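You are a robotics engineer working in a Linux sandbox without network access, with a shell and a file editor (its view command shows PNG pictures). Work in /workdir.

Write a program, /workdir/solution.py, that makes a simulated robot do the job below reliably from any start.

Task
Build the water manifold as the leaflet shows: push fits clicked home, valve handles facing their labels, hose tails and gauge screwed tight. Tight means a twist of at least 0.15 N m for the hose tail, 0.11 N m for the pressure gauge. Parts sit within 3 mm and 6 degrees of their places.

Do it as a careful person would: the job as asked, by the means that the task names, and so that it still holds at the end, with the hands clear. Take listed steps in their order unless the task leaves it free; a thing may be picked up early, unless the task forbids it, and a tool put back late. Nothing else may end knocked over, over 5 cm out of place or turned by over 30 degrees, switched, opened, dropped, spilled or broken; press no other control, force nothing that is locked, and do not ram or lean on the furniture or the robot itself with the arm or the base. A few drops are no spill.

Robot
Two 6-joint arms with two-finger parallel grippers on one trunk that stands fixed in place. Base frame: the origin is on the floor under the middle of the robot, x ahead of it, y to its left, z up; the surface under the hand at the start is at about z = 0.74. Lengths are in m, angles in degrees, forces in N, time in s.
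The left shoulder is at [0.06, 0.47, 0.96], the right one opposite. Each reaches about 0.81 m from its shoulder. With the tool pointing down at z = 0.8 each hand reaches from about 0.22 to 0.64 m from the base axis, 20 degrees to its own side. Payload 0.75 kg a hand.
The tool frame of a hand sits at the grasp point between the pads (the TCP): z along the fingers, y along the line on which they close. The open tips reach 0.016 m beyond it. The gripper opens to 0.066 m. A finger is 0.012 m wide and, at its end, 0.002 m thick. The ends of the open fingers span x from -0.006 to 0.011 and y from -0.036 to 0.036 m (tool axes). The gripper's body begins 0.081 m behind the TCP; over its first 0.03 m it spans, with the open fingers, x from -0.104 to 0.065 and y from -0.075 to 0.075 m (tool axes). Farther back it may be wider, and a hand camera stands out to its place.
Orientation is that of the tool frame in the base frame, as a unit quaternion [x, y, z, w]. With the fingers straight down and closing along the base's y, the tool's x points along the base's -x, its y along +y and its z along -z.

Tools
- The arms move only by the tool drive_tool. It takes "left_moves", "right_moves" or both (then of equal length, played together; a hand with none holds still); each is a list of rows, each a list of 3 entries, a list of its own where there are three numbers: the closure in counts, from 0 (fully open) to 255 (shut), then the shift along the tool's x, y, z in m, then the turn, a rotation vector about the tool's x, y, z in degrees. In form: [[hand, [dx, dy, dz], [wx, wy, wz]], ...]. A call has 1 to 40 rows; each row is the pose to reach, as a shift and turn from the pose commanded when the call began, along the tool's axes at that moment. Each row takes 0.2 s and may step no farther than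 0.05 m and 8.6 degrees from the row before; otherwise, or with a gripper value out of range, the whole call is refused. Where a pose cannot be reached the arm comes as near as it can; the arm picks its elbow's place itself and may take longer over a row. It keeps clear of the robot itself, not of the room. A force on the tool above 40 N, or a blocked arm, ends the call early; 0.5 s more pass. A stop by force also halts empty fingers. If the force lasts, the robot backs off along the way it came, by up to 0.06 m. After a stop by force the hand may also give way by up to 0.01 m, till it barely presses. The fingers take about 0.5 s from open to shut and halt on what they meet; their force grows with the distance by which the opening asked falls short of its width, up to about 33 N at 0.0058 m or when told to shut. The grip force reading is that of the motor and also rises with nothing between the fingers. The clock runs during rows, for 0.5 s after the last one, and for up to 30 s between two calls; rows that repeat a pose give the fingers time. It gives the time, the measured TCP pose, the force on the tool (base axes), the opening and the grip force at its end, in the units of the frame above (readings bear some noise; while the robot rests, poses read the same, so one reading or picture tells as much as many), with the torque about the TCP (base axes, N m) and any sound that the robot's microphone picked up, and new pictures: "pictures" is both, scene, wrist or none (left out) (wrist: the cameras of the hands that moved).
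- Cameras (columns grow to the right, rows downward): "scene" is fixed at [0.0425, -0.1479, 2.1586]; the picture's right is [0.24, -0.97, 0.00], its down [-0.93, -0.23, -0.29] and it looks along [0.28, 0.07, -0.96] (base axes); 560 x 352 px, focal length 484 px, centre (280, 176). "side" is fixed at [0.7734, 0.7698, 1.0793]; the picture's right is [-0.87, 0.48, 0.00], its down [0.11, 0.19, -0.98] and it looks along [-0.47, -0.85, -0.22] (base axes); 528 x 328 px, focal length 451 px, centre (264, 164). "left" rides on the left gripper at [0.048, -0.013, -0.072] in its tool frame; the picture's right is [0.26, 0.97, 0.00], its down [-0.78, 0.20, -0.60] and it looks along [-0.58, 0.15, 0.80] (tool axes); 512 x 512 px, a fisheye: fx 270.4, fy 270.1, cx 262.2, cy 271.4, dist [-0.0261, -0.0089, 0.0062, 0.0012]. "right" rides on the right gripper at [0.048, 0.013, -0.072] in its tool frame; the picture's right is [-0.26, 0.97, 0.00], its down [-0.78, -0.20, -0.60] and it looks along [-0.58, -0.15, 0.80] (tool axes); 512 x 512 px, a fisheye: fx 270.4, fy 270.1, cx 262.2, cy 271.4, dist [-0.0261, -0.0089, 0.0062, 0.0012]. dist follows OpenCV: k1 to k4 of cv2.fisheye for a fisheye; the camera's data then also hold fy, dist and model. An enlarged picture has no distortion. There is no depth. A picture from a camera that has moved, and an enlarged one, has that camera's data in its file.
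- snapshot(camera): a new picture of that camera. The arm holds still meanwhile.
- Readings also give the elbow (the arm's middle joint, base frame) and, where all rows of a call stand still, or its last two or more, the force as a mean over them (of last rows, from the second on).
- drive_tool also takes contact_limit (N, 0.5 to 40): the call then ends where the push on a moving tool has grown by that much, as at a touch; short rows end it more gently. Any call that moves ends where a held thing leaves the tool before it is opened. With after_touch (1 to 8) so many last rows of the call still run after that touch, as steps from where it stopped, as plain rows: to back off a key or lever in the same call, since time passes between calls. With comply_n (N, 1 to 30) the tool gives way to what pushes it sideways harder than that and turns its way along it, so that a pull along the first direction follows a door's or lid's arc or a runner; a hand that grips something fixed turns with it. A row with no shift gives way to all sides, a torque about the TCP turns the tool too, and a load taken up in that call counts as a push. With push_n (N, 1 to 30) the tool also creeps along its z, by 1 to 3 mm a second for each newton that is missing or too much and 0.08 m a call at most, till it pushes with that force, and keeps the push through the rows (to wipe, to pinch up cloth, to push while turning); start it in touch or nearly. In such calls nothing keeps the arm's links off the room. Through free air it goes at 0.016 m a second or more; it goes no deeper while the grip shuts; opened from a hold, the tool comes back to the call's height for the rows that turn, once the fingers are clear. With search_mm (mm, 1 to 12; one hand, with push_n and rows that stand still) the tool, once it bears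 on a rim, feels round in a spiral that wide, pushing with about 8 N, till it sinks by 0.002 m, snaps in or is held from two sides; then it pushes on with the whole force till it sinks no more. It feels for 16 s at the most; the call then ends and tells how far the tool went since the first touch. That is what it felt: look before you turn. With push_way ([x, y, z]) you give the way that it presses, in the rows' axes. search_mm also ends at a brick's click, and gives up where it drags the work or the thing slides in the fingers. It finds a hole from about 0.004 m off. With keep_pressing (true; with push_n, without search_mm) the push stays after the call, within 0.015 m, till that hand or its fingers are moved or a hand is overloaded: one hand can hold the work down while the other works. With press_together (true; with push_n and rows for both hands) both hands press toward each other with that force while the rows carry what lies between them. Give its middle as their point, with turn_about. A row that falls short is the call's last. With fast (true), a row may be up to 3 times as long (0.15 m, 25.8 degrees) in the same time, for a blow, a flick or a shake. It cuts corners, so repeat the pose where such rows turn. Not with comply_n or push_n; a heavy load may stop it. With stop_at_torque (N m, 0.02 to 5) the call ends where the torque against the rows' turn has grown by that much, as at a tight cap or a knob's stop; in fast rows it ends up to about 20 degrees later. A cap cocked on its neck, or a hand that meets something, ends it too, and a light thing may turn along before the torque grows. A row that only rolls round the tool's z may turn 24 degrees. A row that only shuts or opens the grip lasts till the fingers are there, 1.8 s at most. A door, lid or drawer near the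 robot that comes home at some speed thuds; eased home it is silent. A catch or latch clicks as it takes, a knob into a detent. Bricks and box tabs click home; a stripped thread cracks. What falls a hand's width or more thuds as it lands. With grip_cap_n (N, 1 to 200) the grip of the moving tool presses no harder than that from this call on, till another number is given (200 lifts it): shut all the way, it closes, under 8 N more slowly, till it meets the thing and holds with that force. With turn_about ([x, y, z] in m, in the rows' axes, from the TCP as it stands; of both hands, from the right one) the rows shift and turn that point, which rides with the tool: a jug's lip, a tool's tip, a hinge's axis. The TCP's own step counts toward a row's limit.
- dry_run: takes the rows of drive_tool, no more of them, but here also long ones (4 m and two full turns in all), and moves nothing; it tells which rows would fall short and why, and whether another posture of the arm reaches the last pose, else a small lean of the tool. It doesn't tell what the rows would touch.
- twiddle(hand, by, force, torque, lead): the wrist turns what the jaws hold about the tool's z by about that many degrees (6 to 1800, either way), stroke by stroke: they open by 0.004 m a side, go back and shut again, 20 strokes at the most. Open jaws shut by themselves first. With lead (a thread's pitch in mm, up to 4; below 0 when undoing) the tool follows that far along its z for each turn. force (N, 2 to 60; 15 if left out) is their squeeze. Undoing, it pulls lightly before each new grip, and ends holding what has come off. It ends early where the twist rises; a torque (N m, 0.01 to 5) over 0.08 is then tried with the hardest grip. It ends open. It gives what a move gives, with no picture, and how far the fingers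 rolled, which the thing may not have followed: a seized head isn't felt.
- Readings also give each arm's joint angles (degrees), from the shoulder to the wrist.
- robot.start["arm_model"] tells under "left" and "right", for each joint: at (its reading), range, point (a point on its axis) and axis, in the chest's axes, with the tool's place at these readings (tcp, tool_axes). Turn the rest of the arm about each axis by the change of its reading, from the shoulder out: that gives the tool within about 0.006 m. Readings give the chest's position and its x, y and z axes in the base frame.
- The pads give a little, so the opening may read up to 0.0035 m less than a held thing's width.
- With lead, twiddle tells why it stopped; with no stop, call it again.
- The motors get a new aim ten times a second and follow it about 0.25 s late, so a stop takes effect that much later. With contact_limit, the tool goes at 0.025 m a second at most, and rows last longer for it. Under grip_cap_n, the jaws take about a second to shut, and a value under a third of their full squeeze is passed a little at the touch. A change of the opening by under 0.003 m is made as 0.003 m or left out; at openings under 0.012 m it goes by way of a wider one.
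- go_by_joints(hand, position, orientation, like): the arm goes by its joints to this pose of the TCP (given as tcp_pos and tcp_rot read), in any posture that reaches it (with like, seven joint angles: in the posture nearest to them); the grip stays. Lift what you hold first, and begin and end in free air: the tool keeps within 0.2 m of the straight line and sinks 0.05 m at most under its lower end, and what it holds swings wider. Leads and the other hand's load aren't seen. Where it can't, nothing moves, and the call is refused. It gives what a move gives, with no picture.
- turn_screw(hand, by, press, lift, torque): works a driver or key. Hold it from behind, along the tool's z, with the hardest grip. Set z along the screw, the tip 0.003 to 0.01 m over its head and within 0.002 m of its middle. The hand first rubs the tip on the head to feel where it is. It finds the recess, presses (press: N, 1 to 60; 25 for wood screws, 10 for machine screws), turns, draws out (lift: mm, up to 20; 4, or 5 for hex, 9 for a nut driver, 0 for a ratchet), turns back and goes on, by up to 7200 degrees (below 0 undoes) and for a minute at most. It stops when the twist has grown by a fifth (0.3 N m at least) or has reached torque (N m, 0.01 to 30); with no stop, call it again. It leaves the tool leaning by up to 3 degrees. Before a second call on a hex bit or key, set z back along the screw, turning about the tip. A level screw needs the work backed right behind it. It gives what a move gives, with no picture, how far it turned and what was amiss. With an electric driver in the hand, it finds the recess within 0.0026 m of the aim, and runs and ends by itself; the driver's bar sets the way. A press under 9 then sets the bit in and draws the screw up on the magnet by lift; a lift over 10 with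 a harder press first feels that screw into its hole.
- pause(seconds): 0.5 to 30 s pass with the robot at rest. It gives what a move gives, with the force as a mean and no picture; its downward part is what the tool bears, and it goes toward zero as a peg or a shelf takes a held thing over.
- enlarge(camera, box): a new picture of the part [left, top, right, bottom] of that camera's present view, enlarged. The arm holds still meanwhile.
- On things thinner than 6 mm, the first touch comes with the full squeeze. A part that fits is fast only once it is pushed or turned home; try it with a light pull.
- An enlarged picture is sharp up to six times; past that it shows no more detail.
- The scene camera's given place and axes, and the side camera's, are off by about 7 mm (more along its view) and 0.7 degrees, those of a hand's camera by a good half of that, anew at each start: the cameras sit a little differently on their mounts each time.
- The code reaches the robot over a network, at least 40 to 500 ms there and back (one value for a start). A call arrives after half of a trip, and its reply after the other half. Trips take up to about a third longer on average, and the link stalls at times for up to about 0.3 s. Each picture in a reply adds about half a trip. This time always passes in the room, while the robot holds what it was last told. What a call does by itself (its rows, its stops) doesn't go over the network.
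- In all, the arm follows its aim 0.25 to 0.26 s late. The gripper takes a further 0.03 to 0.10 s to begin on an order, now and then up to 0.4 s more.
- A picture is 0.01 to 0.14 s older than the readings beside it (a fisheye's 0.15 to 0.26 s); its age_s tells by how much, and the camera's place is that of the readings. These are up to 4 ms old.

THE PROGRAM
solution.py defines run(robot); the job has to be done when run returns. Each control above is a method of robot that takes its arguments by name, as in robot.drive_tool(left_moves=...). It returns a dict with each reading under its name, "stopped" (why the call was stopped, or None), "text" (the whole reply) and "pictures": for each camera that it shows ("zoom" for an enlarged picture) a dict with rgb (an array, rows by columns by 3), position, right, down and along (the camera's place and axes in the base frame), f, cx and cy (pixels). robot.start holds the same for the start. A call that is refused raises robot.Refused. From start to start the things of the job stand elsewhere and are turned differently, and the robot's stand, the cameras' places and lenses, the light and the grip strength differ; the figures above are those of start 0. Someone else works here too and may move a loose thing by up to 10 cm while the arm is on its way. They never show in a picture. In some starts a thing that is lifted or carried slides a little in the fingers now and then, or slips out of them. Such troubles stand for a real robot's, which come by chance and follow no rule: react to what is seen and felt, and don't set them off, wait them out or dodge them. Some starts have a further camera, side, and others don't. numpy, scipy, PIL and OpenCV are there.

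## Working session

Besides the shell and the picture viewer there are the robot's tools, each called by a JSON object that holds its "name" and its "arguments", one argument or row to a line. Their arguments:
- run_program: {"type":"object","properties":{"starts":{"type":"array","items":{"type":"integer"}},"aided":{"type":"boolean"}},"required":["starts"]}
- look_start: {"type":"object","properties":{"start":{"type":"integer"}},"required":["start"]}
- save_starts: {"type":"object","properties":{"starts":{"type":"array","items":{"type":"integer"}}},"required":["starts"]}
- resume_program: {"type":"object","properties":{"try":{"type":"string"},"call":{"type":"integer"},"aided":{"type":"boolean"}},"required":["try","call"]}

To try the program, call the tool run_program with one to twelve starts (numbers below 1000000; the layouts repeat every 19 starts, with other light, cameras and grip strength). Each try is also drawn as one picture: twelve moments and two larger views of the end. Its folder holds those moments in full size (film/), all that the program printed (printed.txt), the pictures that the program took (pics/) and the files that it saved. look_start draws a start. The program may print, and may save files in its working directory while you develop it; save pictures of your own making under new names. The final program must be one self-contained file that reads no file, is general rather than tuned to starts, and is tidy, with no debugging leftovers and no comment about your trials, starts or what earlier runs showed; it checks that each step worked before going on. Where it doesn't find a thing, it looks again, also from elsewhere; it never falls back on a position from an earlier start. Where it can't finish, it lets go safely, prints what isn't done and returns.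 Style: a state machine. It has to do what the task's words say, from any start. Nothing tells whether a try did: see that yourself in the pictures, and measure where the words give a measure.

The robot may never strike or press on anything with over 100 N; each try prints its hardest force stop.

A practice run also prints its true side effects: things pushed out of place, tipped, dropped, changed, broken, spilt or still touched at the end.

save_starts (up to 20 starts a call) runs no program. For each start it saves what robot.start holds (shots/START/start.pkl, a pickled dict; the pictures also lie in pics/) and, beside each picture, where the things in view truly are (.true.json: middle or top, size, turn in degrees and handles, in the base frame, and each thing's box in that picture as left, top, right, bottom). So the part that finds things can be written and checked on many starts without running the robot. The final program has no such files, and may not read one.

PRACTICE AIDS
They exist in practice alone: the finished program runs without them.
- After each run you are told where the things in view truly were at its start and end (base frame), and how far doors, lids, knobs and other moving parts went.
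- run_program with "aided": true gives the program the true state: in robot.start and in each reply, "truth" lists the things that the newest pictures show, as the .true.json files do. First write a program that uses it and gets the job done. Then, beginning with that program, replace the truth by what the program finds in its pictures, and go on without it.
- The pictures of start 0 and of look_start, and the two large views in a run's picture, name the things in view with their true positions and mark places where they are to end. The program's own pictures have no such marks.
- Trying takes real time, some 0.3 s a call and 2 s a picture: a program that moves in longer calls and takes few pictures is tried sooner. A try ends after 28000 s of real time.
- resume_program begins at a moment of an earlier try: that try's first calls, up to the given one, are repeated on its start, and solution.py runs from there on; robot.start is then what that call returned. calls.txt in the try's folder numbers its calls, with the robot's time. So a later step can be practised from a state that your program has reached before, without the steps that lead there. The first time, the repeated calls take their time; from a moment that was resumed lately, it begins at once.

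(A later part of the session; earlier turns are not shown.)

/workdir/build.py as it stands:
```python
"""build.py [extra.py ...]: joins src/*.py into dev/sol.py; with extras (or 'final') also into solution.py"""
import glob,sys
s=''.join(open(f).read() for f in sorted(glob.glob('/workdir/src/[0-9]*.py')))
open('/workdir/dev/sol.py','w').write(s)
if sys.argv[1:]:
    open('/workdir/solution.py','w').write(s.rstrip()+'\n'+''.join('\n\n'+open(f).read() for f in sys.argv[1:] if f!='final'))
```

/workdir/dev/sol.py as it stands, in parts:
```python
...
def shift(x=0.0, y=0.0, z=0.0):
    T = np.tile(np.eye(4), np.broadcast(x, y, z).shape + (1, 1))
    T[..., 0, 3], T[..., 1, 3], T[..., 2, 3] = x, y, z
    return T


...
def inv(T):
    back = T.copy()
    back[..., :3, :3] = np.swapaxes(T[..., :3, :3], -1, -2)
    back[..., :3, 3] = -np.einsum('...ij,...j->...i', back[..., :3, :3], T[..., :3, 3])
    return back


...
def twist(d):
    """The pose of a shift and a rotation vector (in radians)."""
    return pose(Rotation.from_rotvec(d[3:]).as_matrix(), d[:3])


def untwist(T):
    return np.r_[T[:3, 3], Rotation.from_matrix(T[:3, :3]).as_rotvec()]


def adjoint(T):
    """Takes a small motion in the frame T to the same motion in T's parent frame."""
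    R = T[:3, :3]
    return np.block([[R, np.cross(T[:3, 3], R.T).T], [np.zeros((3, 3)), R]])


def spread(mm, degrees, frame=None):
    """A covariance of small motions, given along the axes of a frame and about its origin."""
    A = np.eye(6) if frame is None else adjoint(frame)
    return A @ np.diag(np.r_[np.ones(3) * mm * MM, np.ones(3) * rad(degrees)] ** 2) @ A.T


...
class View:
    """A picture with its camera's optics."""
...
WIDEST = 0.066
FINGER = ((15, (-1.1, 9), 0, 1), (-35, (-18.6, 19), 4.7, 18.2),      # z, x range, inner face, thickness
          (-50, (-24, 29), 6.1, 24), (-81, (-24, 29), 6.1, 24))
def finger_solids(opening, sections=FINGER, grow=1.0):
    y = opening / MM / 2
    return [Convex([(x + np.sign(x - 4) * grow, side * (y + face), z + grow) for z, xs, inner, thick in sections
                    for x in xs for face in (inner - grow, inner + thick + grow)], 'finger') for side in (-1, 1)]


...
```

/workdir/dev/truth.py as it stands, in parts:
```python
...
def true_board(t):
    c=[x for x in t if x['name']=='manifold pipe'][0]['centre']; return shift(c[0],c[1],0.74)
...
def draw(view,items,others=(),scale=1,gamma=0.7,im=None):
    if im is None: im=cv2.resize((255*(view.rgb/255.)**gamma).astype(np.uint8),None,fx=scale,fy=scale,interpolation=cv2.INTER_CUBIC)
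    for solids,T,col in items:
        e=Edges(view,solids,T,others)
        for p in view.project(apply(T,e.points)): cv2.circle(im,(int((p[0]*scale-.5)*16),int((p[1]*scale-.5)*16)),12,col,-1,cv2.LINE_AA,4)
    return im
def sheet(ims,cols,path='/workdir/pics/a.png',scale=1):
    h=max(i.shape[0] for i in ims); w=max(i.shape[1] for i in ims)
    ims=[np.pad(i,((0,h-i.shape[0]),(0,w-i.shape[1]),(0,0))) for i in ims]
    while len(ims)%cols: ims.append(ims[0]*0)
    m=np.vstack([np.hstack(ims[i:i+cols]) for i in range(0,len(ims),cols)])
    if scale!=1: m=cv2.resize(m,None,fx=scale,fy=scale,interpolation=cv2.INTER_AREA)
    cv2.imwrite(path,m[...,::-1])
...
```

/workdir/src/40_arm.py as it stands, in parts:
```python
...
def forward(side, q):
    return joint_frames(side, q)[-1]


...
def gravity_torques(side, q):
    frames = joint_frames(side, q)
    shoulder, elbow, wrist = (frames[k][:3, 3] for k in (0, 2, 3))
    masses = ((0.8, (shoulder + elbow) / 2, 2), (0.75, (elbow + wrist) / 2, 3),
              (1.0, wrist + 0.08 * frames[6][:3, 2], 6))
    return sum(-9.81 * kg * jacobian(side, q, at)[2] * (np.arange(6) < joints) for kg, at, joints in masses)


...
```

```bash
cd /workdir && cat src/50_planning.py src/60_survey.py src/70_hands.py
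```

```text
# ---------------------------------------------------------------------------------- planning
BACK_OFF, LIFT = 0.055, 0.045       # the straight ways to and from a grip
FAR = 0.03                          # a gap wider than this is as good as any
FINGER_GAPS = (0.008, 0.004)        # between an open finger and the part, at each side
AZIMUTHS = np.arange(0, 360, 15.0)
LEANS = (0, 15, 30, 40, 50, 58, 66, 75, 85, 95, 110, 125, 140, 160, 180)
PLATFORM = box((-400, 205), (-620, 620), (0, 855))      # the robot's own, in the base frame


class Part:
    """One part, where it is, and how far it has got: loose, held, laid (in its place) or fast."""

    def __init__(self, kind, T):
        self.kind, self.T, self.state = kind, T, 'loose'

    @property
    def middle(self):
        return apply(self.T, self.kind.middle)

    def blocks(self):
        return [block.moved(self.T) for block in self.kind.blocks]


def part_spheres(kind, in_hand):
    """A group of spheres, like those of the hand, for a part that it holds."""
    spheres = [(0, 0, z, kind.radius + 2 * MM) for z in np.linspace(6 * MM, kind.length - 6 * MM, 5)]
    if not kind.is_round:
        spheres += [(-0.03, 0, z, 0.01) for z in (0.018, 0.033, 0.048)]
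    spheres = np.array(spheres)
    return np.c_[apply(in_hand, spheres[:, :3]), spheres[:, 3], np.zeros(len(spheres))]


def clearance(tools, opening, blocks, groups=HAND):
    """The least gap between the blocks and the hand at each of these poses."""
    gaps = np.full(len(tools), FAR)
    if not len(tools):
        return gaps
    position, axes = tools[:, :3, 3], np.ascontiguousarray(np.swapaxes(tools[:, :3, :3], 1, 2))
    blocks = [b for b in blocks if b.distance(position[::1 + len(tools) // 400]).min() < 0.3]
    for group in groups:
        centre = group[:, :3].mean(0)
        size = (norm(group[:, :3] - centre, axis=1) + group[:, 3]).max()
        origin = position + axes[:, 1] * np.reshape(group[0, 4] * opening / 2, (-1, 1))
        middles = origin + centre @ axes
        for block in blocks:
            i = np.flatnonzero((block.distance(middles) - size < gaps) & (gaps > -2 * MM))
            if len(i):
                points = origin[i, None] + group[:, :3] @ axes[i]
                found = block.distance(points.reshape(-1, 3)).reshape(len(i), -1) - group[:, 3]
                gaps[i] = np.minimum(gaps[i], found.min(1))
    return gaps


def forearm_clearance(arm, q, blocks):
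    frames = joint_frames(arm.side, q + arm.offsets)
    elbow, wrist = (apply(inv(arm.board), frames[k][:, :3, 3]) for k in (2, 3))
    points = np.concatenate([wrist + t * (elbow - wrist) for t in (0.15, 0.35, 0.6)])
    tall = [b for b in blocks if b.frame[2, 3] + norm(b.half) > 0.09]
    return np.min([b.distance(points) for b in tall], 0).reshape(3, -1).min(0) - 0.04


def gap_cost(gap):
    return np.where(gap > 0, 3 * np.exp(-np.maximum(gap, 0) / 0.0025), np.inf)


def joint_cost(q):
    """How near joint angles are to a limit, to full stretch or to the wrist's singularity."""
    pitch = np.abs(q[..., 4])
    cost = (np.maximum(48 - q[..., 2], 0) / 14) ** 2 + (np.maximum(25 - pitch, 0) / 14) ** 2
    cost += (np.maximum(np.abs(q[..., [3, 5]]) - 140, 0) ** 2).sum(-1) / 900 + 0.4 * (q[..., 4] < 0)
    return np.where(((q > LOWEST) & (q < HIGHEST)).all(-1) & (pitch > LEAST_PITCH), cost, np.inf)


def posture_costs(arm, tools, ways):
    """The cost of reaching each tool pose and the poses on the ways from it, and the joints for it."""
    cost, joints = np.full(len(tools), np.inf), np.zeros((len(tools), 6))
    wrist = apply(arm.board, tools[:, :3, 3] - HAND_LENGTH * tools[:, :3, 2])
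    i = np.flatnonzero((norm(wrist - SHOULDER[arm.side], axis=1) < 0.604) & (wrist[:, 0] > 0.13))
    plain = arm.joints(np.stack([tools[i]] + [way(tools[i]) for way in ways]), False)
    flipped = wrap((plain + arm.offsets) * [1, 1, 1, 1, -1, 1] + [0, 0, 0, 180, 0, 180]) - arm.offsets
    for q in (plain, flipped):
        each = joint_cost(q)
        smooth = (np.abs(q - q[0]).max((0, 2), initial=0) < 50) & (q[..., 4] * q[0, :, 4] > 0).all(0)
        total = np.where(smooth, 0.6 * each[0] + 0.4 * each.max(0), np.inf)
        better = total < cost[i]
        cost[i[better]], joints[i[better]] = total[better], q[0, better]
    return cost, joints


def backed_off(tools):
    return tools @ shift(z=-BACK_OFF)


def lifted(tools):
    return shift(z=LIFT) @ tools


def open_width(width, gap):
    return np.minimum(width + 2 * gap, WIDEST)


class Grips:
    """The ways to hold a kind of part: tool poses in its frame, by style and by azimuth about its axis."""

    def __init__(self, kind):
        styles = np.array([(*station, lean, roll, back) for station in kind.stations for lean in LEANS
                           for roll in (0, 180) for back in (0, 4 * MM, 7.5 * MM)])
        z, radius, cost, self.lean, self.roll, back = styles.T
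        self.width = 2 * radius
        held = tool_turn(AZIMUTHS, self.lean[:, None], self.roll[:, None])
        self.poses = shift(z=z[:, None]) @ held @ shift(z=-back[:, None])
        n = 1 if kind.is_round else len(AZIMUTHS)
        tools, width = self.poses[:, :n].reshape(-1, 4, 4), np.repeat(self.width, n)
        gap = np.min([clearance(tools @ shift(z=-k * 0.012), width + 0.008, kind.blocks) for k in range(3)], 0)
        room = gap_cost(3 * (gap - 3 * MM)).reshape(-1, n)
        self.cost = (cost + 40 * back)[:, None] + 0.3 * room + 0 * AZIMUTHS


class Planner:
    """Chooses grips, places to set parts down and paths, clear of everything known."""

    def __init__(self, arms):
        self.arms = arms
        self.parts = []
        self.leaflet = []
        self.grips = {kind: Grips(kind) for kind in KINDS}

    def obstacles(self, *spared):
        """All but the supports, grown a little: a finger may brush a support, but nothing else."""
        blocks = FIXTURES[len(SUPPORTS):] + self.leaflet + [PLATFORM.moved(inv(self.arms[0].board))]
        blocks += [b for part in self.parts if part not in spared and part.state != 'held' for b in part.blocks()]
        return [Block(b.frame, b.half + 1.5 * MM, b.is_round) for b in blocks]

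    def hold_costs(self, arm, tools, width, blocks):
        """For tool poses that hold a part so wide: their cost, their joints and how wide to open there."""
        cost, joints = posture_costs(arm, tools, (backed_off, lifted))
        width, opening = width + 0 * cost, width + 0 * cost
        i = np.flatnonzero(np.isfinite(cost))
        shut = clearance(tools[i], width[i], SUPPORTS + blocks)
        cost[i[shut <= 0]] = np.inf
        i, shut = i[shut > 0], shut[shut > 0]
        if len(i):
            shut = np.minimum(shut, forearm_clearance(arm, joints[i], blocks))
        best = np.full(len(i), np.inf)
        for extra, gap in zip((0, 0.8), FINGER_GAPS):
            k = np.flatnonzero(best > extra + gap_cost(shut))
            wide, at = open_width(width[i[k]], gap), tools[i[k]]
            free = np.minimum(shut[k], clearance(at, wide, SUPPORTS + blocks))
            for back in (0.015, 0.035):
                free = np.minimum(free, clearance(at @ shift(z=-back), wide, blocks))
            total = extra + gap_cost(free)
            better = total < best[k]
            best[k[better]], opening[i[k[better]]] = total[better], wide[better]
        cost[i] += best
        return cost, joints, opening

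    def grip_costs(self, arm, kind, places, blocks, fitting=False, wanted=True):
        """The cost of each grip on a part at each of the places, with the joints and the opening."""
        grips = self.grips[kind]
        usable = np.isfinite(grips.cost) & wanted
        index = []
        for n, place in enumerate(places):
            up = place[2] @ grips.poses
            lowest = np.min([up @ point for point in ((0.054, 0, -0.076, 1), (-0.1, 0, -0.111, 1))], 0)
            fine = usable & (up[..., 2] < 0.4) & (np.abs(up[..., 1]) < 0.55) & (lowest > 0.018)
            style, azimuth = np.nonzero(fine)
            index.append(np.c_[0 * style + n, style, azimuth])
        n, style, azimuth = np.vstack(index).T
        tools = np.array(places)[n] @ grips.poses[style, azimuth]
        cost, joints, opening = self.hold_costs(arm, tools, grips.width[style], blocks)
        cost += grips.cost[style, azimuth] + 3 * tools[:, 2, 1] ** 2 + np.maximum(tools[:, 2, 2] + 0.45, 0)
        if fitting:
            cost += 1.5 * (grips.roll[style] > 0) * (grips.lean[style] > 10) + 0.4 * (grips.lean[style] < 25)
        table = np.full((len(places),) + grips.cost.shape, np.inf, np.float32)
        table[n, style, azimuth] = cost
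        return table, dict(zip(zip(style, azimuth), zip(joints, opening))) if len(places) == 1 else None

    @staticmethod
    def carried(kind, table):
        """Costs by what stays the same while a part is carried: a round part's azimuth does not."""
        return table.min(-1, keepdims=True) if kind.is_round else table

    def spots(self, part):
        """Free places on the board, spread along it, each with the room around it."""
        x, y = np.meshgrid(np.arange(-0.16, 0.125, 0.01), np.arange(-0.37, 0.375, 0.01))
        points = np.c_[x.ravel(), y.ravel(), np.full(x.size, (BOARD_TOP + 9) * MM)]
        room = np.min([b.distance(points) for b in SUPPORTS[2:] + self.obstacles(part)], 0)
        room = np.minimum(room, 0.035 + np.minimum(0.165 - np.abs(points[:, 0] + 0.02), 0.4 - np.abs(points[:, 1])))
        worth = np.minimum(room, 0.075) - 0.012 * (points[:, 0] > 0.06) - 0.02 * np.abs(points[:, 1])
        spots = []
        while len(spots) < 7 and worth.max() > 0:
            k = worth.argmax()
            spots.append((shift(*points[k, :2], BOARD_TOP * MM), room[k]))
            worth[norm(points - points[k], axis=1) < 0.085] = 0
        return spots

    def rests(self, part):
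        """Ways to set a part down for a new grip, and a cost for each."""
        kind, rests = part.kind, []
        for spot, room in self.spots(part):
            if room > np.hypot(*kind.corners[:, :2].T).max() + 0.008:
                stand = {'riser': 0.6, 'washer': 0.3, 'gauge': 0.8}.get(kind.family, 0)
                rests += [(spot @ rz(yaw) @ kind.upright, stand) for yaw in AZIMUTHS[::24 if kind.is_round else 2]]
            if room > np.hypot(kind.length / 2, kind.radius) + 0.012 and kind is not WASHER:
                rests += [(spot @ rz(yaw) @ kind.lying[0], 0.5) for yaw in AZIMUTHS[::3]]
        return [T for T, _ in rests], np.array([cost for _, cost in rests])

    def route(self, part, goal, spared=()):
        """The first leg of the cheapest way to bring a part to the goal, with up to two new grips.

        Gives the cost, the arm and where to take the part; with no goal, any free place will do."""
        kind, blocks, regrip = part.kind, self.obstacles(part, *spared), 3.0
        picks = [self.carried(kind, self.grip_costs(arm, kind, [part.T], blocks)[0]) for arm in self.arms]
        best = np.inf, None, None
        if not any(np.isfinite(pick).any() for pick in picks):
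            return best
        if goal is not None:
            fits = [self.carried(kind, self.grip_costs(arm, kind, [goal], blocks, True)[0]) for arm in self.arms]
            best = min((((pick + fit).min(), arm, goal) for arm, pick, fit in zip(self.arms, picks, fits)),
                       key=lambda option: option[0])
        places, extra = self.rests(part)
        for regrips in (1, 2):
            if best[0] < regrip * regrips + 2.5 or not places:
                break
            wanted = [np.isfinite(pick[0]) for pick in picks]
            if goal is not None:
                wanted = [w | np.isfinite(fit[0]) | (regrips > 1) for w, fit in zip(wanted, fits)]
            rests = [self.carried(kind, self.grip_costs(arm, kind, places, blocks, wanted=w)[0])
                     for arm, w in zip(self.arms, wanted)]
            if goal is None:
                onward = extra + np.where(norm(np.array(places)[:, :2, 3] - part.T[:2, 3], axis=1) < 0.07, 9, 0)
            else:
                onward = extra + regrip + np.min([(rest + fit).min((1, 2)) for rest, fit in zip(rests, fits)], 0)
            if regrips > 1:
                onward = extra + regrip + np.min([(rest + (rest + onward[:, None, None]).min(0)).min((1, 2))
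                                                  for rest in rests], 0)
            for arm, pick, rest in zip(self.arms, picks, rests):
                total = (pick + rest).min((1, 2)) + onward
                if total.min() < best[0]:
                    best = total.min(), arm, places[total.argmin()]
        return best

    def grip(self, arm, part, place, fitting, near=None):
        """The best grip that takes a part to that place: tool pose, joints, width and opening."""
        kind, blocks = part.kind, self.obstacles(part)
        grips = self.grips[kind]
        pick, details = self.grip_costs(arm, kind, [part.T], blocks)
        put = self.grip_costs(arm, kind, [place], blocks, fitting, np.isfinite(self.carried(kind, pick[0])))[0]
        total = (pick + self.carried(kind, put))[0]
        for key in zip(*np.nonzero(np.isfinite(total))) if near is not None else ():
            total[key] += np.abs(details[key][0] - near).max() / 40
        key = np.unravel_index(total.argmin(), total.shape)
        if not np.isfinite(total[key]):
            return None
        return part.T @ grips.poses[key], details[key][0], grips.width[key[0]], details[key][1]

    def placing(self, arm, part, in_hand, width, place):
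        """How to hold a part at a place, given how it sits in the hand: tool pose, joints and opening."""
        turns = np.arange(0, 360, 5.0) if part.kind.is_round else np.zeros(1)
        tools = place @ rz(turns) @ inv(in_hand)
        cost, joints, opening = self.hold_costs(arm, tools, width, self.obstacles(part))
        k = (cost + 3 * tools[:, 2, 1] ** 2).argmin()
        return (tools[k], joints[k], opening[k]) if np.isfinite(cost[k]) else None

    def path(self, arm, goal, load=()):
        """Joint angles to go by, from where the arm is to the goal; load holds a held part's spheres."""
        blocks, groups = SUPPORTS + self.obstacles(), HAND + list(load)
        nodes = [arm.q, goal]
        for leg in ([(0, 1)], None):
            if leg is None:
                nodes += self.waypoints(arm, arm.q) + self.waypoints(arm, goal)
                leg = list(itertools.combinations(range(len(nodes)), 2))
            a, b = np.array(nodes)[np.array(leg).T]
            t = np.linspace(0, 1, 25)[:, None, None]
            q = a + t * (b - a)
            tools = arm.tool(q.reshape(-1, 6))
            gap = np.minimum(clearance(tools, arm.opening, blocks, groups),
                             forearm_clearance(arm, q.reshape(-1, 6), blocks)).reshape(len(t), -1)
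            tcp = tools[:, :3, 3].reshape(len(t), -1, 3)
            travelled = np.minimum(norm(tcp - tcp[0], axis=2), norm(tcp - tcp[-1], axis=2))
            needed = np.minimum(0.8 * np.minimum(gap[0], gap[-1]) - 2 * MM + 0.2 * travelled, 0.022)
            fine = (gap > needed).all(0) & (norm(tcp - tcp[0] - t * (tcp[-1] - tcp[0]), axis=2).max(0) < 0.17)
            fine &= tcp[..., 2].min(0) > np.minimum(tcp[0, :, 2], tcp[-1, :, 2]) - 0.035
            graph = np.zeros((len(nodes), len(nodes)))
            graph[tuple(np.array(leg).T)] = fine * (50 + np.abs(b - a).max(1) + 3000 * (FAR - gap.min(0)))
            before = dijkstra(graph, directed=False, indices=1, return_predecessors=True)[1]
            if before[0] >= 0:
                path, k = [], 0
                while k != 1:
                    k = before[k]
                    path.append(nodes[k])
                return path
        raise Trouble(f'no free path for the {arm.side} arm')

    @staticmethod
    def waypoints(arm, q):
        """Postures above that one, the higher ones also drawn in toward the shoulder."""
        tool, shoulder = arm.tool(q), apply(inv(arm.board), SHOULDER[arm.side])
        inward = unit((shoulder - tool[:3, 3])[:2])
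        tools = np.array([shift(*(inward * back), up) @ tool for back, up in
                          ((0, 0.05), (0.02, 0.12), (0.07, 0.2), (0.1, 0.06))])
        found = [p for p in arm.joints(tools, q[4] < 0) if ((p > LOWEST) & (p < HIGHEST)).all()]
        return found + [np.r_[q[0], -12, 100, q[3:]], np.r_[q[0], -12, 100, 0, 60, 0]]


# ------------------------------------------------------------------- the view from overhead
TABLE_HEIGHT = 0.74
WORK_AREA = (-0.24, 0.26), (-0.52, 0.52)
DETAIL = 0.8 * MM       # the size of a pixel on the table, in the stitched picture


def find_board(view):
    """The board's pose in the frame of a fixed camera, or None."""
    fits = []
    for y, x in itertools.product((0, 0.06, -0.06, 0.12, -0.12, 0.18, -0.18), (0.49, 0.43, 0.55)):
        guess = inv(view.stated) @ shift(x, y, TABLE_HEIGHT)
        doubt = spread([25, 25, 6], [0.7, 0.7, 6])
        fits.append(align([view], BOARD, guess, doubt, [(TABLE, guess)]))
        if fits[-1].share > 0.75:
            break
    best = max(fits, key=lambda fit: fit.share)
    return best.T if best.share > 0.5 else None


def level_board(view, seen):
    """The board's pose in the base frame, from its pose in a fixed camera's frame."""
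    T = view.stated @ seen
    return shift(T[0, 3], T[1, 3], TABLE_HEIGHT) @ rz(heading(T[:3, 0]))


def stitched_view(robot, camera, view, seen, area=WORK_AREA):
    """A sharp view of an area of the board, put together from enlarged pictures."""
    scale = np.clip(norm(seen[:3, 3]) / view.f / DETAIL, 1.5, 5)
    grid = np.array(list(itertools.product(*(np.linspace(*r, 30) for r in area), (0.02,))))
    uv = view.project(apply(seen, grid))
    uv = uv[view.shows(uv, 0)]
    if not len(uv):
        return None
    low, high = np.maximum(uv.min(0) - 4, 0).astype(int), np.minimum(uv.max(0) + 5, view.size).astype(int)
    size = tuple(((high - low) * scale).astype(int))
    focal, centre = view.focal * scale, (view.centre - low) * scale
    canvas = np.zeros(size[::-1] + (3,), np.uint8)

    def paste(tile, border):
        k = focal / tile.focal
        move = np.c_[np.diag(k), centre - 0.5 - (tile.centre - 0.5) * k]
        cv2.warpAffine(tile.rgb, move, size, canvas, cv2.INTER_LINEAR, border)

    paste(view, cv2.BORDER_REPLICATE)
    counts = np.ceil((high - low) * scale / view.size - 0.15).clip(1).astype(int)
    step = (high - low) / counts
    for cell in itertools.product(*map(range, counts)):
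        middle = low + step * (np.array(cell) + 0.5)
        if (np.abs(uv - middle) < step / 2).all(1).sum() > 2:
            half = view.size * ((step + 4) / view.size).max() / 2
            corner = np.clip(middle - half, 0, view.size - 2 * half)
            reply = robot.enlarge(camera=camera, box=np.r_[corner, corner + 2 * half].round().astype(int).tolist())
            paste(View(reply['pictures']['zoom']), cv2.BORDER_TRANSPARENT)
    right, down, along, position = view.stated[:3].T
    return View(dict(rgb=canvas, f=focal[0], fy=focal[1], cx=centre[0], cy=centre[1],
                     right=right, down=down, along=along, position=position))


# ------------------------------------------------------------------------ looking and handling
PARKED = np.array([5.0, -28, 112, 0, 95, 0])


class Hands:
    """Moves the arms among the parts, and looks through their cameras."""

    def __init__(self, robot, arms, plan):
        self.robot, self.arms, self.plan = robot, arms, plan
        self.held = self.in_hand = self.width = None

    def find_mount(self, arm):
        """Where the hand camera really sits, from where it sees the open finger tips."""
        view = View(arm.grip(WIDEST, 200, hold=1, pictures='wrist')['pictures'][arm.side])
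        stated = inv(view.stated) @ forward(arm.side, arm.q)
        tips = finger_solids(WIDEST, FINGER[:2], 0)
        fit = align([view], tips, stated, spread(4, 0.2, inv(stated)))
        arm.mount = fit.T
        return fit

    def scenery(self, arm, *spared):
        """What else the hand camera may see, as bodies for the fits."""
        seen = inv(arm.camera())
        bodies = [(finger_solids(arm.opening), arm.mount), (TABLE, seen)]
        for part in self.plan.parts:
            if part not in spared:
                T = arm.mount @ self.in_hand if part is self.held else seen @ part.T
                bodies.append((part.kind.solids, T))
        return bodies

    def look(self, arm):
        """Takes a picture once the arm is at rest, and corrects the arm's calibration by the board in it."""
        if arm.side not in arm.reply.get('pictures', {}):
            arm.send([arm.command] * 2, pictures='wrist')
        view = View(arm.reply['pictures'][arm.side])
        doubt = 2 * arm.board_doubt() + spread(1.5, 0.5, arm.tool())
        at_hand = adjoint(inv(arm.tool())) @ doubt @ adjoint(inv(arm.tool())).T
        unsure = np.trace(at_hand[:3, :3]) > (4.5 * MM) ** 2
        for method in (refine, align)[int(unsure):]:
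            fit = method([view], BOARD, inv(arm.camera()), doubt, self.scenery(arm))
            if fit.share > 0.55 and fit.count > 60:
                arm.calibrate(fit)
                break
        self.last_fit = fit
        return view

    def close_up(self, arm, view, points, margin):
        """An enlarged picture of some points on the board, with a margin around them."""
        seen = apply(inv(arm.camera()), np.reshape(points, (-1, 3)))
        uv, reach = view.project(seen), view.f * margin / norm(seen, axis=1)[:, None]
        low, high = (uv - reach).min(0), (uv + reach).max(0)
        half = np.clip((high - low).max() / 2, 45, 150)
        corner = np.clip((low + high) / 2 - half, 0, view.size - 2 * half)
        box = np.r_[corner, corner + 2 * half].round().astype(int).tolist()
        return View(self.robot.enlarge(camera=arm.side, box=box)['pictures']['zoom'])

    def travel(self, arm, q):
        load = [part_spheres(self.held.kind, self.in_hand)] if self.held else []
        for stop in self.plan.path(arm, q, load):
            arm.go(stop)
```

```bash
cd /workdir && cat dev/truth.py dev/x1.py; rm -f dev/shots13.pkl dev/wp.pkl dev/shots2.pkl; df -h /workdir; ls runs runs/012_start1008 start0/pics
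```

```text
from sol import *
import json,glob,pickle
np.set_printoptions(suppress=True,linewidth=200,precision=2)
NAMES={'short riser pipe':RISERS[0],'medium riser pipe':RISERS[1],'long riser pipe':RISERS[2],'red valve':VALVES[0],'blue valve':VALVES[1],'yellow valve':VALVES[2],'gauge adaptor':ADAPTOR,'strainer washer':WASHER,'hose tail':TAIL,'pressure gauge':GAUGE}
def things(s): return json.load(open(glob.glob(f'/workdir/shots/{s%19}/pics/*scene*.true.json')[0]))['things']
def true_board(t):
    c=[x for x in t if x['name']=='manifold pipe'][0]['centre']; return shift(c[0],c[1],0.74)
def true_mid(k): return k.middle-[0.008*(not k.is_round),0,0]
def guesses(x,B,azs=None):
    k=NAMES[x['name']]; out=[]
    if azs is None: azs=np.arange(0,360,15) if x['tilt']>5 else [0]
    for az in azs:
        for roll in ((0,) if k.is_round else (116,-116,90,-90,70,-70,150,-150,0) if x['tilt']>20 else np.arange(0,360,20)):
            R=rz(az)@ry(x['tilt'])@rz(roll); out.append(inv(B)@shift(*(x['centre']-apply(R,true_mid(k))))@R)
    return out
def draw(view,items,others=(),scale=1,gamma=0.7,im=None):
    if im is None: im=cv2.resize((255*(view.rgb/255.)**gamma).astype(np.uint8),None,fx=scale,fy=scale,interpolation=cv2.INTER_CUBIC)
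    for solids,T,col in items:
        e=Edges(view,solids,T,others)
        for p in view.project(apply(T,e.points)): cv2.circle(im,(int((p[0]*scale-.5)*16),int((p[1]*scale-.5)*16)),12,col,-1,cv2.LINE_AA,4)
    return im
def sheet(ims,cols,path='/workdir/pics/a.png',scale=1):
    h=max(i.shape[0] for i in ims); w=max(i.shape[1] for i in ims)
    ims=[np.pad(i,((0,h-i.shape[0]),(0,w-i.shape[1]),(0,0))) for i in ims]
    while len(ims)%cols: ims.append(ims[0]*0)
    m=np.vstack([np.hstack(ims[i:i+cols]) for i in range(0,len(ims),cols)])
    if scale!=1: m=cv2.resize(m,None,fx=scale,fy=scale,interpolation=cv2.INTER_AREA)
    cv2.imwrite(path,m[...,::-1])
def label(im,t):
    cv2.putText(im,t,(4,16),0,0.5,(0,0,0),3); cv2.putText(im,t,(4,16),0,0.5,(255,255,0),1); return im
def run(robot):
    import sys,pickle,time
    sys.path.insert(0,'/workdir/dev'); import truth
    t0=time.process_time(); out=dict(truth=robot.start['truth'],close=[])
    arms=[Arm(robot,s,shift(0.49,0,0.74)) for s in('left','right')]
    for a in arms: a.go(PARKED)
    view=View(robot.snapshot(camera='scene')['pictures']['scene']); seen=find_board(view); B=level_board(view,seen)
    big=stitched_view(robot,'scene',view,seen); out.update(big=(big.rgb,big.focal,big.centre,big.stated),seen=seen,small=(view.rgb,view.focal,view.centre,view.stated))
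    tr=robot.start['truth']; tr=tr['things'] if isinstance(tr,dict) else tr; TB=truth.true_board(tr); print('board',(B-TB)[:3,3]*1000,heading(B[:3,0]),time.process_time()-t0)
    plan=Planner(arms); H=Hands(robot,arms,plan); plan.leaflet=[Block(shift(0.18,0,0)@ry(28)@shift(0.01,0,0.15),[0.01,0.34,0.15])]
    out['looks']=[]; old=Arm.calibrate
    def cal(a,f): out['looks'].append((a.side,a.q,f.T,f.cov,a.mount,f.share)); old(a,f)
    Arm.calibrate=cal; out['B']=B
    rng=np.random.default_rng(int(abs(B[0,3])*1e6))
    for a,s in zip(arms,(1,-1)):
        a.board=B
        H.travel(a,a.joints(shift(-0.12,s*0.2,0.16)@tool_turn(-s*20,15),False)); f=H.find_mount(a); H.look(a)
        print(a.side,'mount',round(f.share,2),'board',round(H.last_fit.share,2),a.offsets.round(1))
        for T in (shift(-0.03,s*0.1,0.17)@tool_turn(-s*10,45),shift(-0.05,s*0.2,0.15)@tool_turn(-s*70,25)):
            q=a.joints(T,False)
            if np.isfinite(joint_cost(q)): H.travel(a,q); b=a.camera(); H.look(a); str(('  ',round(H.last_fit.share,2),round(H.last_fit.count),(untwist(inv(b)@a.camera())*[1e3,1e3,1e3,57,57,57]).round(1),a.offsets.round(1)))
        mine=[x for x in tr if x['name'] in truth.NAMES and x['centre'][1]*s>0]
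        for i in rng.permutation(len(mine))[:4]:
            x=mine[i]; P=apply(inv(TB),x['centre']); first=None
            for k in range(2):
                az,lean=rng.uniform(-180,180,200),rng.uniform(0,45,200)
                tools=shift(*P)@shift(z=0.012)@tool_turn(az,lean)@shift(z=-0.05); cost,q=posture_costs(a,tools,()); cost+=gap_cost(clearance(tools,0.066,SUPPORTS+plan.obstacles())-0.012)+(q[:,4]<0)*9
                if first is not None: cost+=np.abs(np.abs(wrap(az-first))-80)/30
                j=cost.argmin()
                if cost[j]>5: continue
                first=az[j]
                try: H.travel(a,q[j])
                except Trouble as e: print(e); continue
                b=a.camera(); v=H.look(a); z=H.close_up(a,v,P,0.05); f=H.last_fit
                str(('  ',x['name'],round(f.share,2),round(f.count),(untwist(inv(b)@a.camera())*[1e3,1e3,1e3,57,57,57]).round(1),(untwist(f.T@a.camera())*[1e3,1e3,1e3,57,57,57]).round(1)))
                out['close'].append(dict(x=x,side=a.side,cam=a.camera(),fit=f.T,share=f.share,mount=a.mount,zoom=(z.rgb,z.focal,z.centre,z.stated),fish=a.reply['pictures'][a.side]))
        print(a.side,a.offsets.round(2),(a.board-TB)[:3,3]*1000)
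        H.travel(a,PARKED)
    print('cpu',time.process_time()-t0)
    pickle.dump(out,open('log.pkl','wb'))
Filesystem      Size  Used Avail Use% Mounted on
/dev/vda        252G  2.3G   79G   3% /
runs:
002_start0
003_start13
004_start13
005_start13
006_start2
007_start13
008_start0
009_start0
009_start101
009_start202
010_start2
011_start1007
012_start1008
012_start1010
012_start1011
012_start1012
012_start1013
012_start1016
012_start1020
012_start1023
012_start1024
012_start1026

runs/012_start1008:
calls.txt
film
film.png
log.pkl
pics
printed.txt
solution.py

start0/pics:
000_left.json
000_left.png
000_right.json
000_right.png
000_scene.json
000_scene.png
000_side.json
000_side.png
```

View /workdir/start0/pics/000_scene.png

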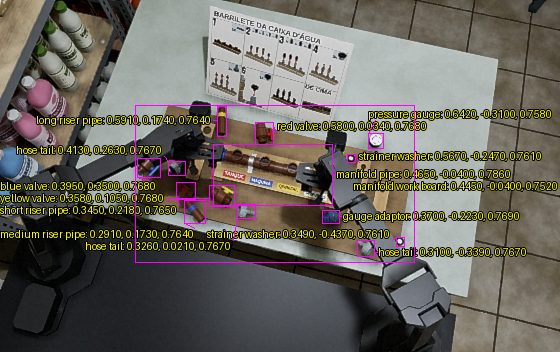

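```bash
cd /workdir && python build.py && cat > dev/t12.py <<'E'
from truth import *
from scipy.optimize import least_squares
logs={}
for f in sorted(glob.glob('/workdir/runs/012_start*/log.pkl')):
    d=pickle.load(open(f,'rb')); logs[f.split('start')[1].split('/')[0]]=dict(looks=d['looks'],TB=true_board(d['truth']))
pickle.dump(logs,open('/workdir/dev/looks.pkl','wb'))
def model(side,q,p,mode):
    g=gravity_torques(side,q)
    qq=q+p[:6]
    if 'sag' in mode: qq=qq+p[18:24]*g
    T=forward(side,qq)
    if 'tool' in mode: T=T@twist(p[12:18]*[1e-3,1e-3,1e-3,.01745,.01745,.01745])
    return T
for mode in ('','tool','sag','tool sag'):
    print('==',mode)
    allr=[]
    for s,d in logs.items():
        for side in('left','right'):
            L=[l for l in d['looks'] if l[0]==side]
            def res(p,raw=False):
                B=d['TB']@twist(p[6:12]*[1e-3,1e-3,1e-3,.01745,.01745,.01745]); out=[];rw=[]
                for _,q,T,cov,mount,share in L:
                    tool=inv(B)@model(side,q,p,mode); e=untwist(tool@inv(mount)@T)
                    C=cov+spread(0.3,0.15,tool@shift(z=-0.1))
                    out.append(np.linalg.solve(np.linalg.cholesky(C),e)); rw.append(adjoint(inv(tool))@e*[1e3,1e3,1e3,57.3,57.3,57.3])
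                if raw: return np.array(rw)
                return np.r_[np.concatenate(out),p/np.r_[1.5,1.5,1.5,2.5,2.5,4,20,20,4,.1,.1,.8,3,3,3,.5,.5,.5,[.3]*6]]
            r=least_squares(res,np.zeros(24),loss='soft_l1',f_scale=2); rw=res(r.x,True); allr.append(rw)
            if mode in('','tool sag'): print(s,side[0],len(L),'off',r.x[:6].round(1),'B',r.x[6:9].round(1),'rms',np.sqrt((rw**2).mean(0)).round(1),*(('tool',r.x[12:18].round(1),'sag',r.x[19:23].round(2)) if mode else ()))
    print('all',np.sqrt((np.vstack(allr)**2).mean(0)),np.median(np.abs(np.vstack(allr)),0))
E
cd dev && time python t12.py
```

```text
== 
1008 l 9 off [ 0.5  0.4 -0.7 -2.   1.2  2.9] B [-0.1  2.8  0.8] rms [0.4 0.3 1.  0.2 0.2 0.1]
1008 r 11 off [-0.  -0.4  1.2 -1.5 -2.1 -2.5] B [ 6.6 -3.7 -5.2] rms [1.9 1.9 1.3 0.4 0.5 0.3]
1010 l 11 off [ 0.8 -0.1  0.  -2.3 -0.9 -1.9] B [3.2 1.9 0.5] rms [0.4 0.5 0.5 0.2 0.1 0.1]
1010 r 11 off [ 0.5  0.3  0.4 -0.4 -0.2 -3. ] B [-0.5  3.2 -6.9] rms [2.  1.6 1.9 0.4 0.4 0.3]
1011 l 11 off [-0.6 -0.2 -0.   2.5 -0.1 -2.9] B [-0.2 -3.4  0.1] rms [0.4 0.5 0.5 0.1 0.2 0.1]
1011 r 11 off [ 0.3 -0.2  0.3 -1.3  2.5  0. ] B [-8.9 -1.6 -0.1] rms [0.5 0.5 0.3 0.1 0.2 0.1]
1012 l 10 off [ 0.4 -0.1 -0.2 -2.   0.7 -3.3] B [0.  2.9 2. ] rms [0.4 0.4 0.8 0.2 0.3 0.1]
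1012 r 11 off [ 0.1  0.3 -0.7 -0.7  0.1 -1.4] B [ 2.8 -1.7  0.5] rms [0.3 0.5 0.4 0.2 0.1 0.1]
1013 l 11 off [-0.2 -0.9 -0.3  1.1  1.5  4.3] B [-0.8 -1.7  6.4] rms [0.5 0.4 0.7 0.2 0.2 0.2]
1013 r 11 off [-0.7 -0.1 -0.5  3.  -0.6 -2.6] B [ 3.2  4.  -0.4] rms [0.6 0.5 0.6 0.2 0.3 0.1]
1016 l 9 off [ 0.6 -0.3  0.5 -2.2 -0.5  1.9] B [0.4 2.  0.2] rms [0.4 0.3 0.4 0.2 0.2 0.1]
1016 r 11 off [ 0.3  0.3 -0.6 -1.2 -0.6  1.7] B [ 5.1 -0.9  0.4] rms [0.4 0.4 0.4 0.2 0.1 0.1]
1020 l 10 off [-0.2 -0.4  0.4  0.5 -1.  -4.6] B [1.6 0.6 1. ] rms [0.4 0.9 1.2 0.3 0.4 0.1]
1020 r 11 off [ 0.4  0.1 -0.2 -2.1 -0.9  0. ] B [ 4.9 -3.4  1. ] rms [0.5 0.8 0.8 0.4 0.3 0.2]
1023 l 11 off [-0.2  0.1 -0.8  1.5 -2.1  1.2] B [10.  -3.3  1.9] rms [0.5 0.4 0.4 0.2 0.4 0.2]
1023 r 11 off [-0.1 -0.1 -0.6  0.5  1.  -2. ] B [0.4 0.5 1.8] rms [0.4 0.4 0.6 0.2 0.2 0.1]
1024 l 10 off [ 0.3 -0.   0.1 -1.4 -1.2  2.3] B [4.6 3.  0.3] rms [0.5 0.6 0.6 0.1 0.3 0.1]
1024 r 11 off [ 0.8  0.  -0.3 -3.   0.9  3. ] B [ 0.1 -3.9  2.4] rms [0.3 0.5 0.6 0.2 0.4 0.1]
1026 l 11 off [-0.6 -0.1 -0.2  2.2 -0.3  1.1] B [ 1.2 -1.7 -1.4] rms [0.5 0.4 0.7 0.2 0.3 0.1]
1026 r 11 off [ 0.1  0.4  0.   0.4  0.8 -1.5] B [ 0.2  3.4 -9.4] rms [1.9 2.  1.4 0.4 0.3 0.2]
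all [0.85 0.86 0.86 0.25 0.3  0.14] [0.34 0.32 0.29 0.16 0.17 0.08]
== tool
all [0.47 0.51 0.77 0.19 0.2  0.12] [0.24 0.21 0.27 0.1  0.08 0.06]
== sag
all [0.69 0.81 0.82 0.25 0.28 0.13] [0.32 0.31 0.32 0.15 0.14 0.07]
== tool sag
1008 l 9 off [ 0.5  0.5 -0.7 -2.   1.1  2.8] B [-0.2  2.7  1.5] rms [0.7 0.1 1.  0.2 0.3 0.1] tool [-1.2 -0.3 -1.3  0.1  0.3 -0. ] sag [-0.01  0.01  0.04 -0.02]
1008 r 11 off [ 0.2  0.1  0.2 -0.9 -1.3 -2.5] B [ 3.5  0.2 -0.7] rms [0.3 0.7 0.7 0.2 0.1 0.1] tool [ 1.6  2.5 -5.6  0.  -0.1 -0. ] sag [ 0.01 -0.03  0.04 -0.12]
1010 l 11 off [ 0.7  0.2 -0.2 -2.3 -1.  -1.9] B [ 4.2  1.6 -1.2] rms [0.3 0.4 0.5 0.1 0.1 0.1] tool [-0.1  0.1  1.6  0.2  0.   0. ] sag [-0.02  0.05 -0.09  0.02]
1010 r 11 off [ 0.1  0.8 -0.1  0.1  0.3 -3.8] B [-2.5  1.3 -0.7] rms [0.7 1.  1.9 0.4 0.3 0.3] tool [ 1.5  2.5 -5.7  0.1 -0.1 -0.1] sag [-0.08  0.08  0.11 -0.04]
1011 l 11 off [-0.6 -0.2  0.2  2.4 -0.3 -2.9] B [-0.4 -2.6 -0.9] rms [0.5 0.6 0.6 0.1 0.2 0.1] tool [-0.4 -0.   0.4  0.1 -0.1  0. ] sag [-0.   -0.    0.03 -0.04]
1011 r 11 off [ 0.2 -0.   0.2 -1.2  2.5 -0. ] B [-8.5 -1.7  0.1] rms [0.4 0.4 0.2 0.1 0.1 0.1] tool [-0.7 -0.1 -0.3 -0.1 -0.2 -0. ] sag [-0.02  0.03  0.12 -0.12]
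1012 l 10 off [ 0.4  0.1 -0.3 -2.   0.7 -3.3] B [0.8 2.9 1.7] rms [0.4 0.3 0.6 0.2 0.2 0.1] tool [-0.4  0.5 -0.3  0.   0.3  0. ] sag [-0.02 -0.02 -0.06  0.05]
1012 r 11 off [ 0.1  0.4 -0.7 -0.7  0.1 -1.3] B [ 3.2 -0.8  0. ] rms [0.3 0.3 0.4 0.2 0.2 0.1] tool [-0.5  0.2  0.4  0.1  0.1 -0. ] sag [-0.   -0.01  0.02  0.05]
1013 l 11 off [-0.2  0.  -0.3  1.2  1.3  4.2] B [-1.2 -1.5  1.8] rms [0.5 0.4 0.6 0.2 0.1 0.1] tool [-0.4 -0.1  0.5 -0.1 -0.2 -0.1] sag [-0.06 -0.01  0.03  0.15]
1013 r 11 off [-0.7  0.2 -0.7  3.  -0.6 -2.5] B [3.2 3.6 0.6] rms [0.5 0.4 0.5 0.2 0.2 0.1] tool [-0.4  0.1 -0.6 -0.3 -0.3 -0. ] sag [-0.03  0.08  0.05 -0.17]
1016 l 9 off [ 0.5 -0.2  0.5 -2.2 -0.6  1.8] B [ 0.6  1.9 -0.4] rms [0.2 0.4 0.3 0.1 0.1 0.1] tool [-0.5 -0.2  0.1  0.3 -0.2 -0. ] sag [-0.   -0.   -0.12 -0.08]
1016 r 11 off [ 0.3  0.6 -0.7 -1.2 -0.7  1.7] B [ 5.5 -0.4  0.3] rms [0.3 0.3 0.4 0.1 0.1 0.1] tool [-0.4  0.1  0.2 -0.1 -0.2  0. ] sag [-0.03  0.   -0.01  0.03]
1020 l 10 off [-0.2  0.4 -0.2  0.6 -1.2 -4.6] B [ 2.6 -0.4 -1.6] rms [0.6 0.8 0.9 0.2 0.3 0.1] tool [-0.3  0.1  0.8 -0.3  0.   0.1] sag [-0.06  0.12  0.01 -0.  ]
1020 r 11 off [ 0.6  0.7 -1.1 -2.  -0.8  0.2] B [ 5.2 -0.5  0.4] rms [0.4 0.6 0.7 0.3 0.2 0.1] tool [-0.9  0.5  0.1  0.3 -0.2  0. ] sag [-0.04  0.14 -0.05 -0.22]
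1023 l 11 off [-0.2  0.2 -0.8  1.4 -2.3  1.3] B [10.3 -3.4  0.9] rms [0.3 0.2 0.4 0.1 0.2 0.1] tool [-0.6 -0.1  0.6 -0.1 -0.5 -0. ] sag [-0.02  0.08  0.08 -0.1 ]
1023 r 11 off [-0.1  0.6 -0.7  0.6  0.9 -2.1] B [0.2 0.9 0.2] rms [0.3 0.3 0.6 0.2 0.1 0.1] tool [-0.2  0.2  0.2  0.1 -0.1 -0. ] sag [-0.06  0.    0.04 -0.07]
1024 l 10 off [ 0.3  0.1  0.  -1.4 -1.2  2.3] B [4.8 1.9 0.1] rms [0.5 0.5 0.5 0.1 0.3 0.1] tool [-0.8 -0.4  0.1 -0.  -0.  -0. ] sag [-0.   -0.01  0.03 -0.06]
1024 r 11 off [ 0.8  0.4 -0.5 -3.   0.8  2.9] B [ 0.6 -3.5  0.9] rms [0.3 0.4 0.4 0.2 0.1 0.1] tool [-0.6  0.3 -0.3 -0.1  0.5  0. ] sag [-0.02  0.    0.15  0.05]
1026 l 11 off [-0.6 -0.1 -0.1  2.2 -0.4  1.1] B [ 1.  -2.  -0.6] rms [0.4 0.3 0.6 0.1 0.1 0.1] tool [-0.8 -0.4 -0.2  0.1 -0.3 -0. ] sag [-0.    0.02 -0.01  0.01]
1026 r 11 off [-0.1  0.2  0.3  0.6  1.3 -1.9] B [-4.8  1.4 -2.1] rms [0.7 0.6 1.  0.2 0.2 0.2] tool [ 2.2  2.7 -6.7 -0.1  0.1 -0. ] sag [-0.02 -0.06  0.11 -0.02]
all [0.46 0.49 0.73 0.19 0.19 0.12] [0.26 0.22 0.3  0.1  0.09 0.06]
real	4m20.351s
user	4m19.662s
sys	0m0.228s
```

```bash
cd /workdir/dev && cat > t13.py <<'E'
from truth import *
ims=[]
for s in ('1008','1010','1026','1011'):
    d=pickle.load(open(f'/workdir/runs/012_start{s}/log.pkl','rb'))
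    c=[c for c in d['close'] if c['side']=='right'][0]
    v=View(c['fish']); tips=finger_solids(WIDEST,FINGER[:2],0)
    print(s,inv(c['mount'])[:3,3]*1000,sorted(glob.glob(f'/workdir/runs/012_start{s}/pics/*right.png'))[:3])
    im=draw(v,[(tips,c['mount'],(0,255,0))],scale=2,gamma=0.5); ims.append(im[380:900,0:1024])
sheet(ims,2,scale=0.9)
E
python t13.py
```

```text
1008 [ 50.59  14.1  -75.49] ['/workdir/runs/012_start1008/pics/000_right.png', '/workdir/runs/012_start1008/pics/057_right.png', '/workdir/runs/012_start1008/pics/059_right.png']
1010 [ 50.01  13.79 -71.87] ['/workdir/runs/012_start1010/pics/000_right.png', '/workdir/runs/012_start1010/pics/054_right.png', '/workdir/runs/012_start1010/pics/056_right.png']
1026 [ 50.61   7.48 -73.09] ['/workdir/runs/012_start1026/pics/000_right.png', '/workdir/runs/012_start1026/pics/054_right.png', '/workdir/runs/012_start1026/pics/057_right.png']
1011 [ 48.29  15.23 -70.64] ['/workdir/runs/012_start1011/pics/000_right.png', '/workdir/runs/012_start1011/pics/052_right.png', '/workdir/runs/012_start1011/pics/055_right.png']
```

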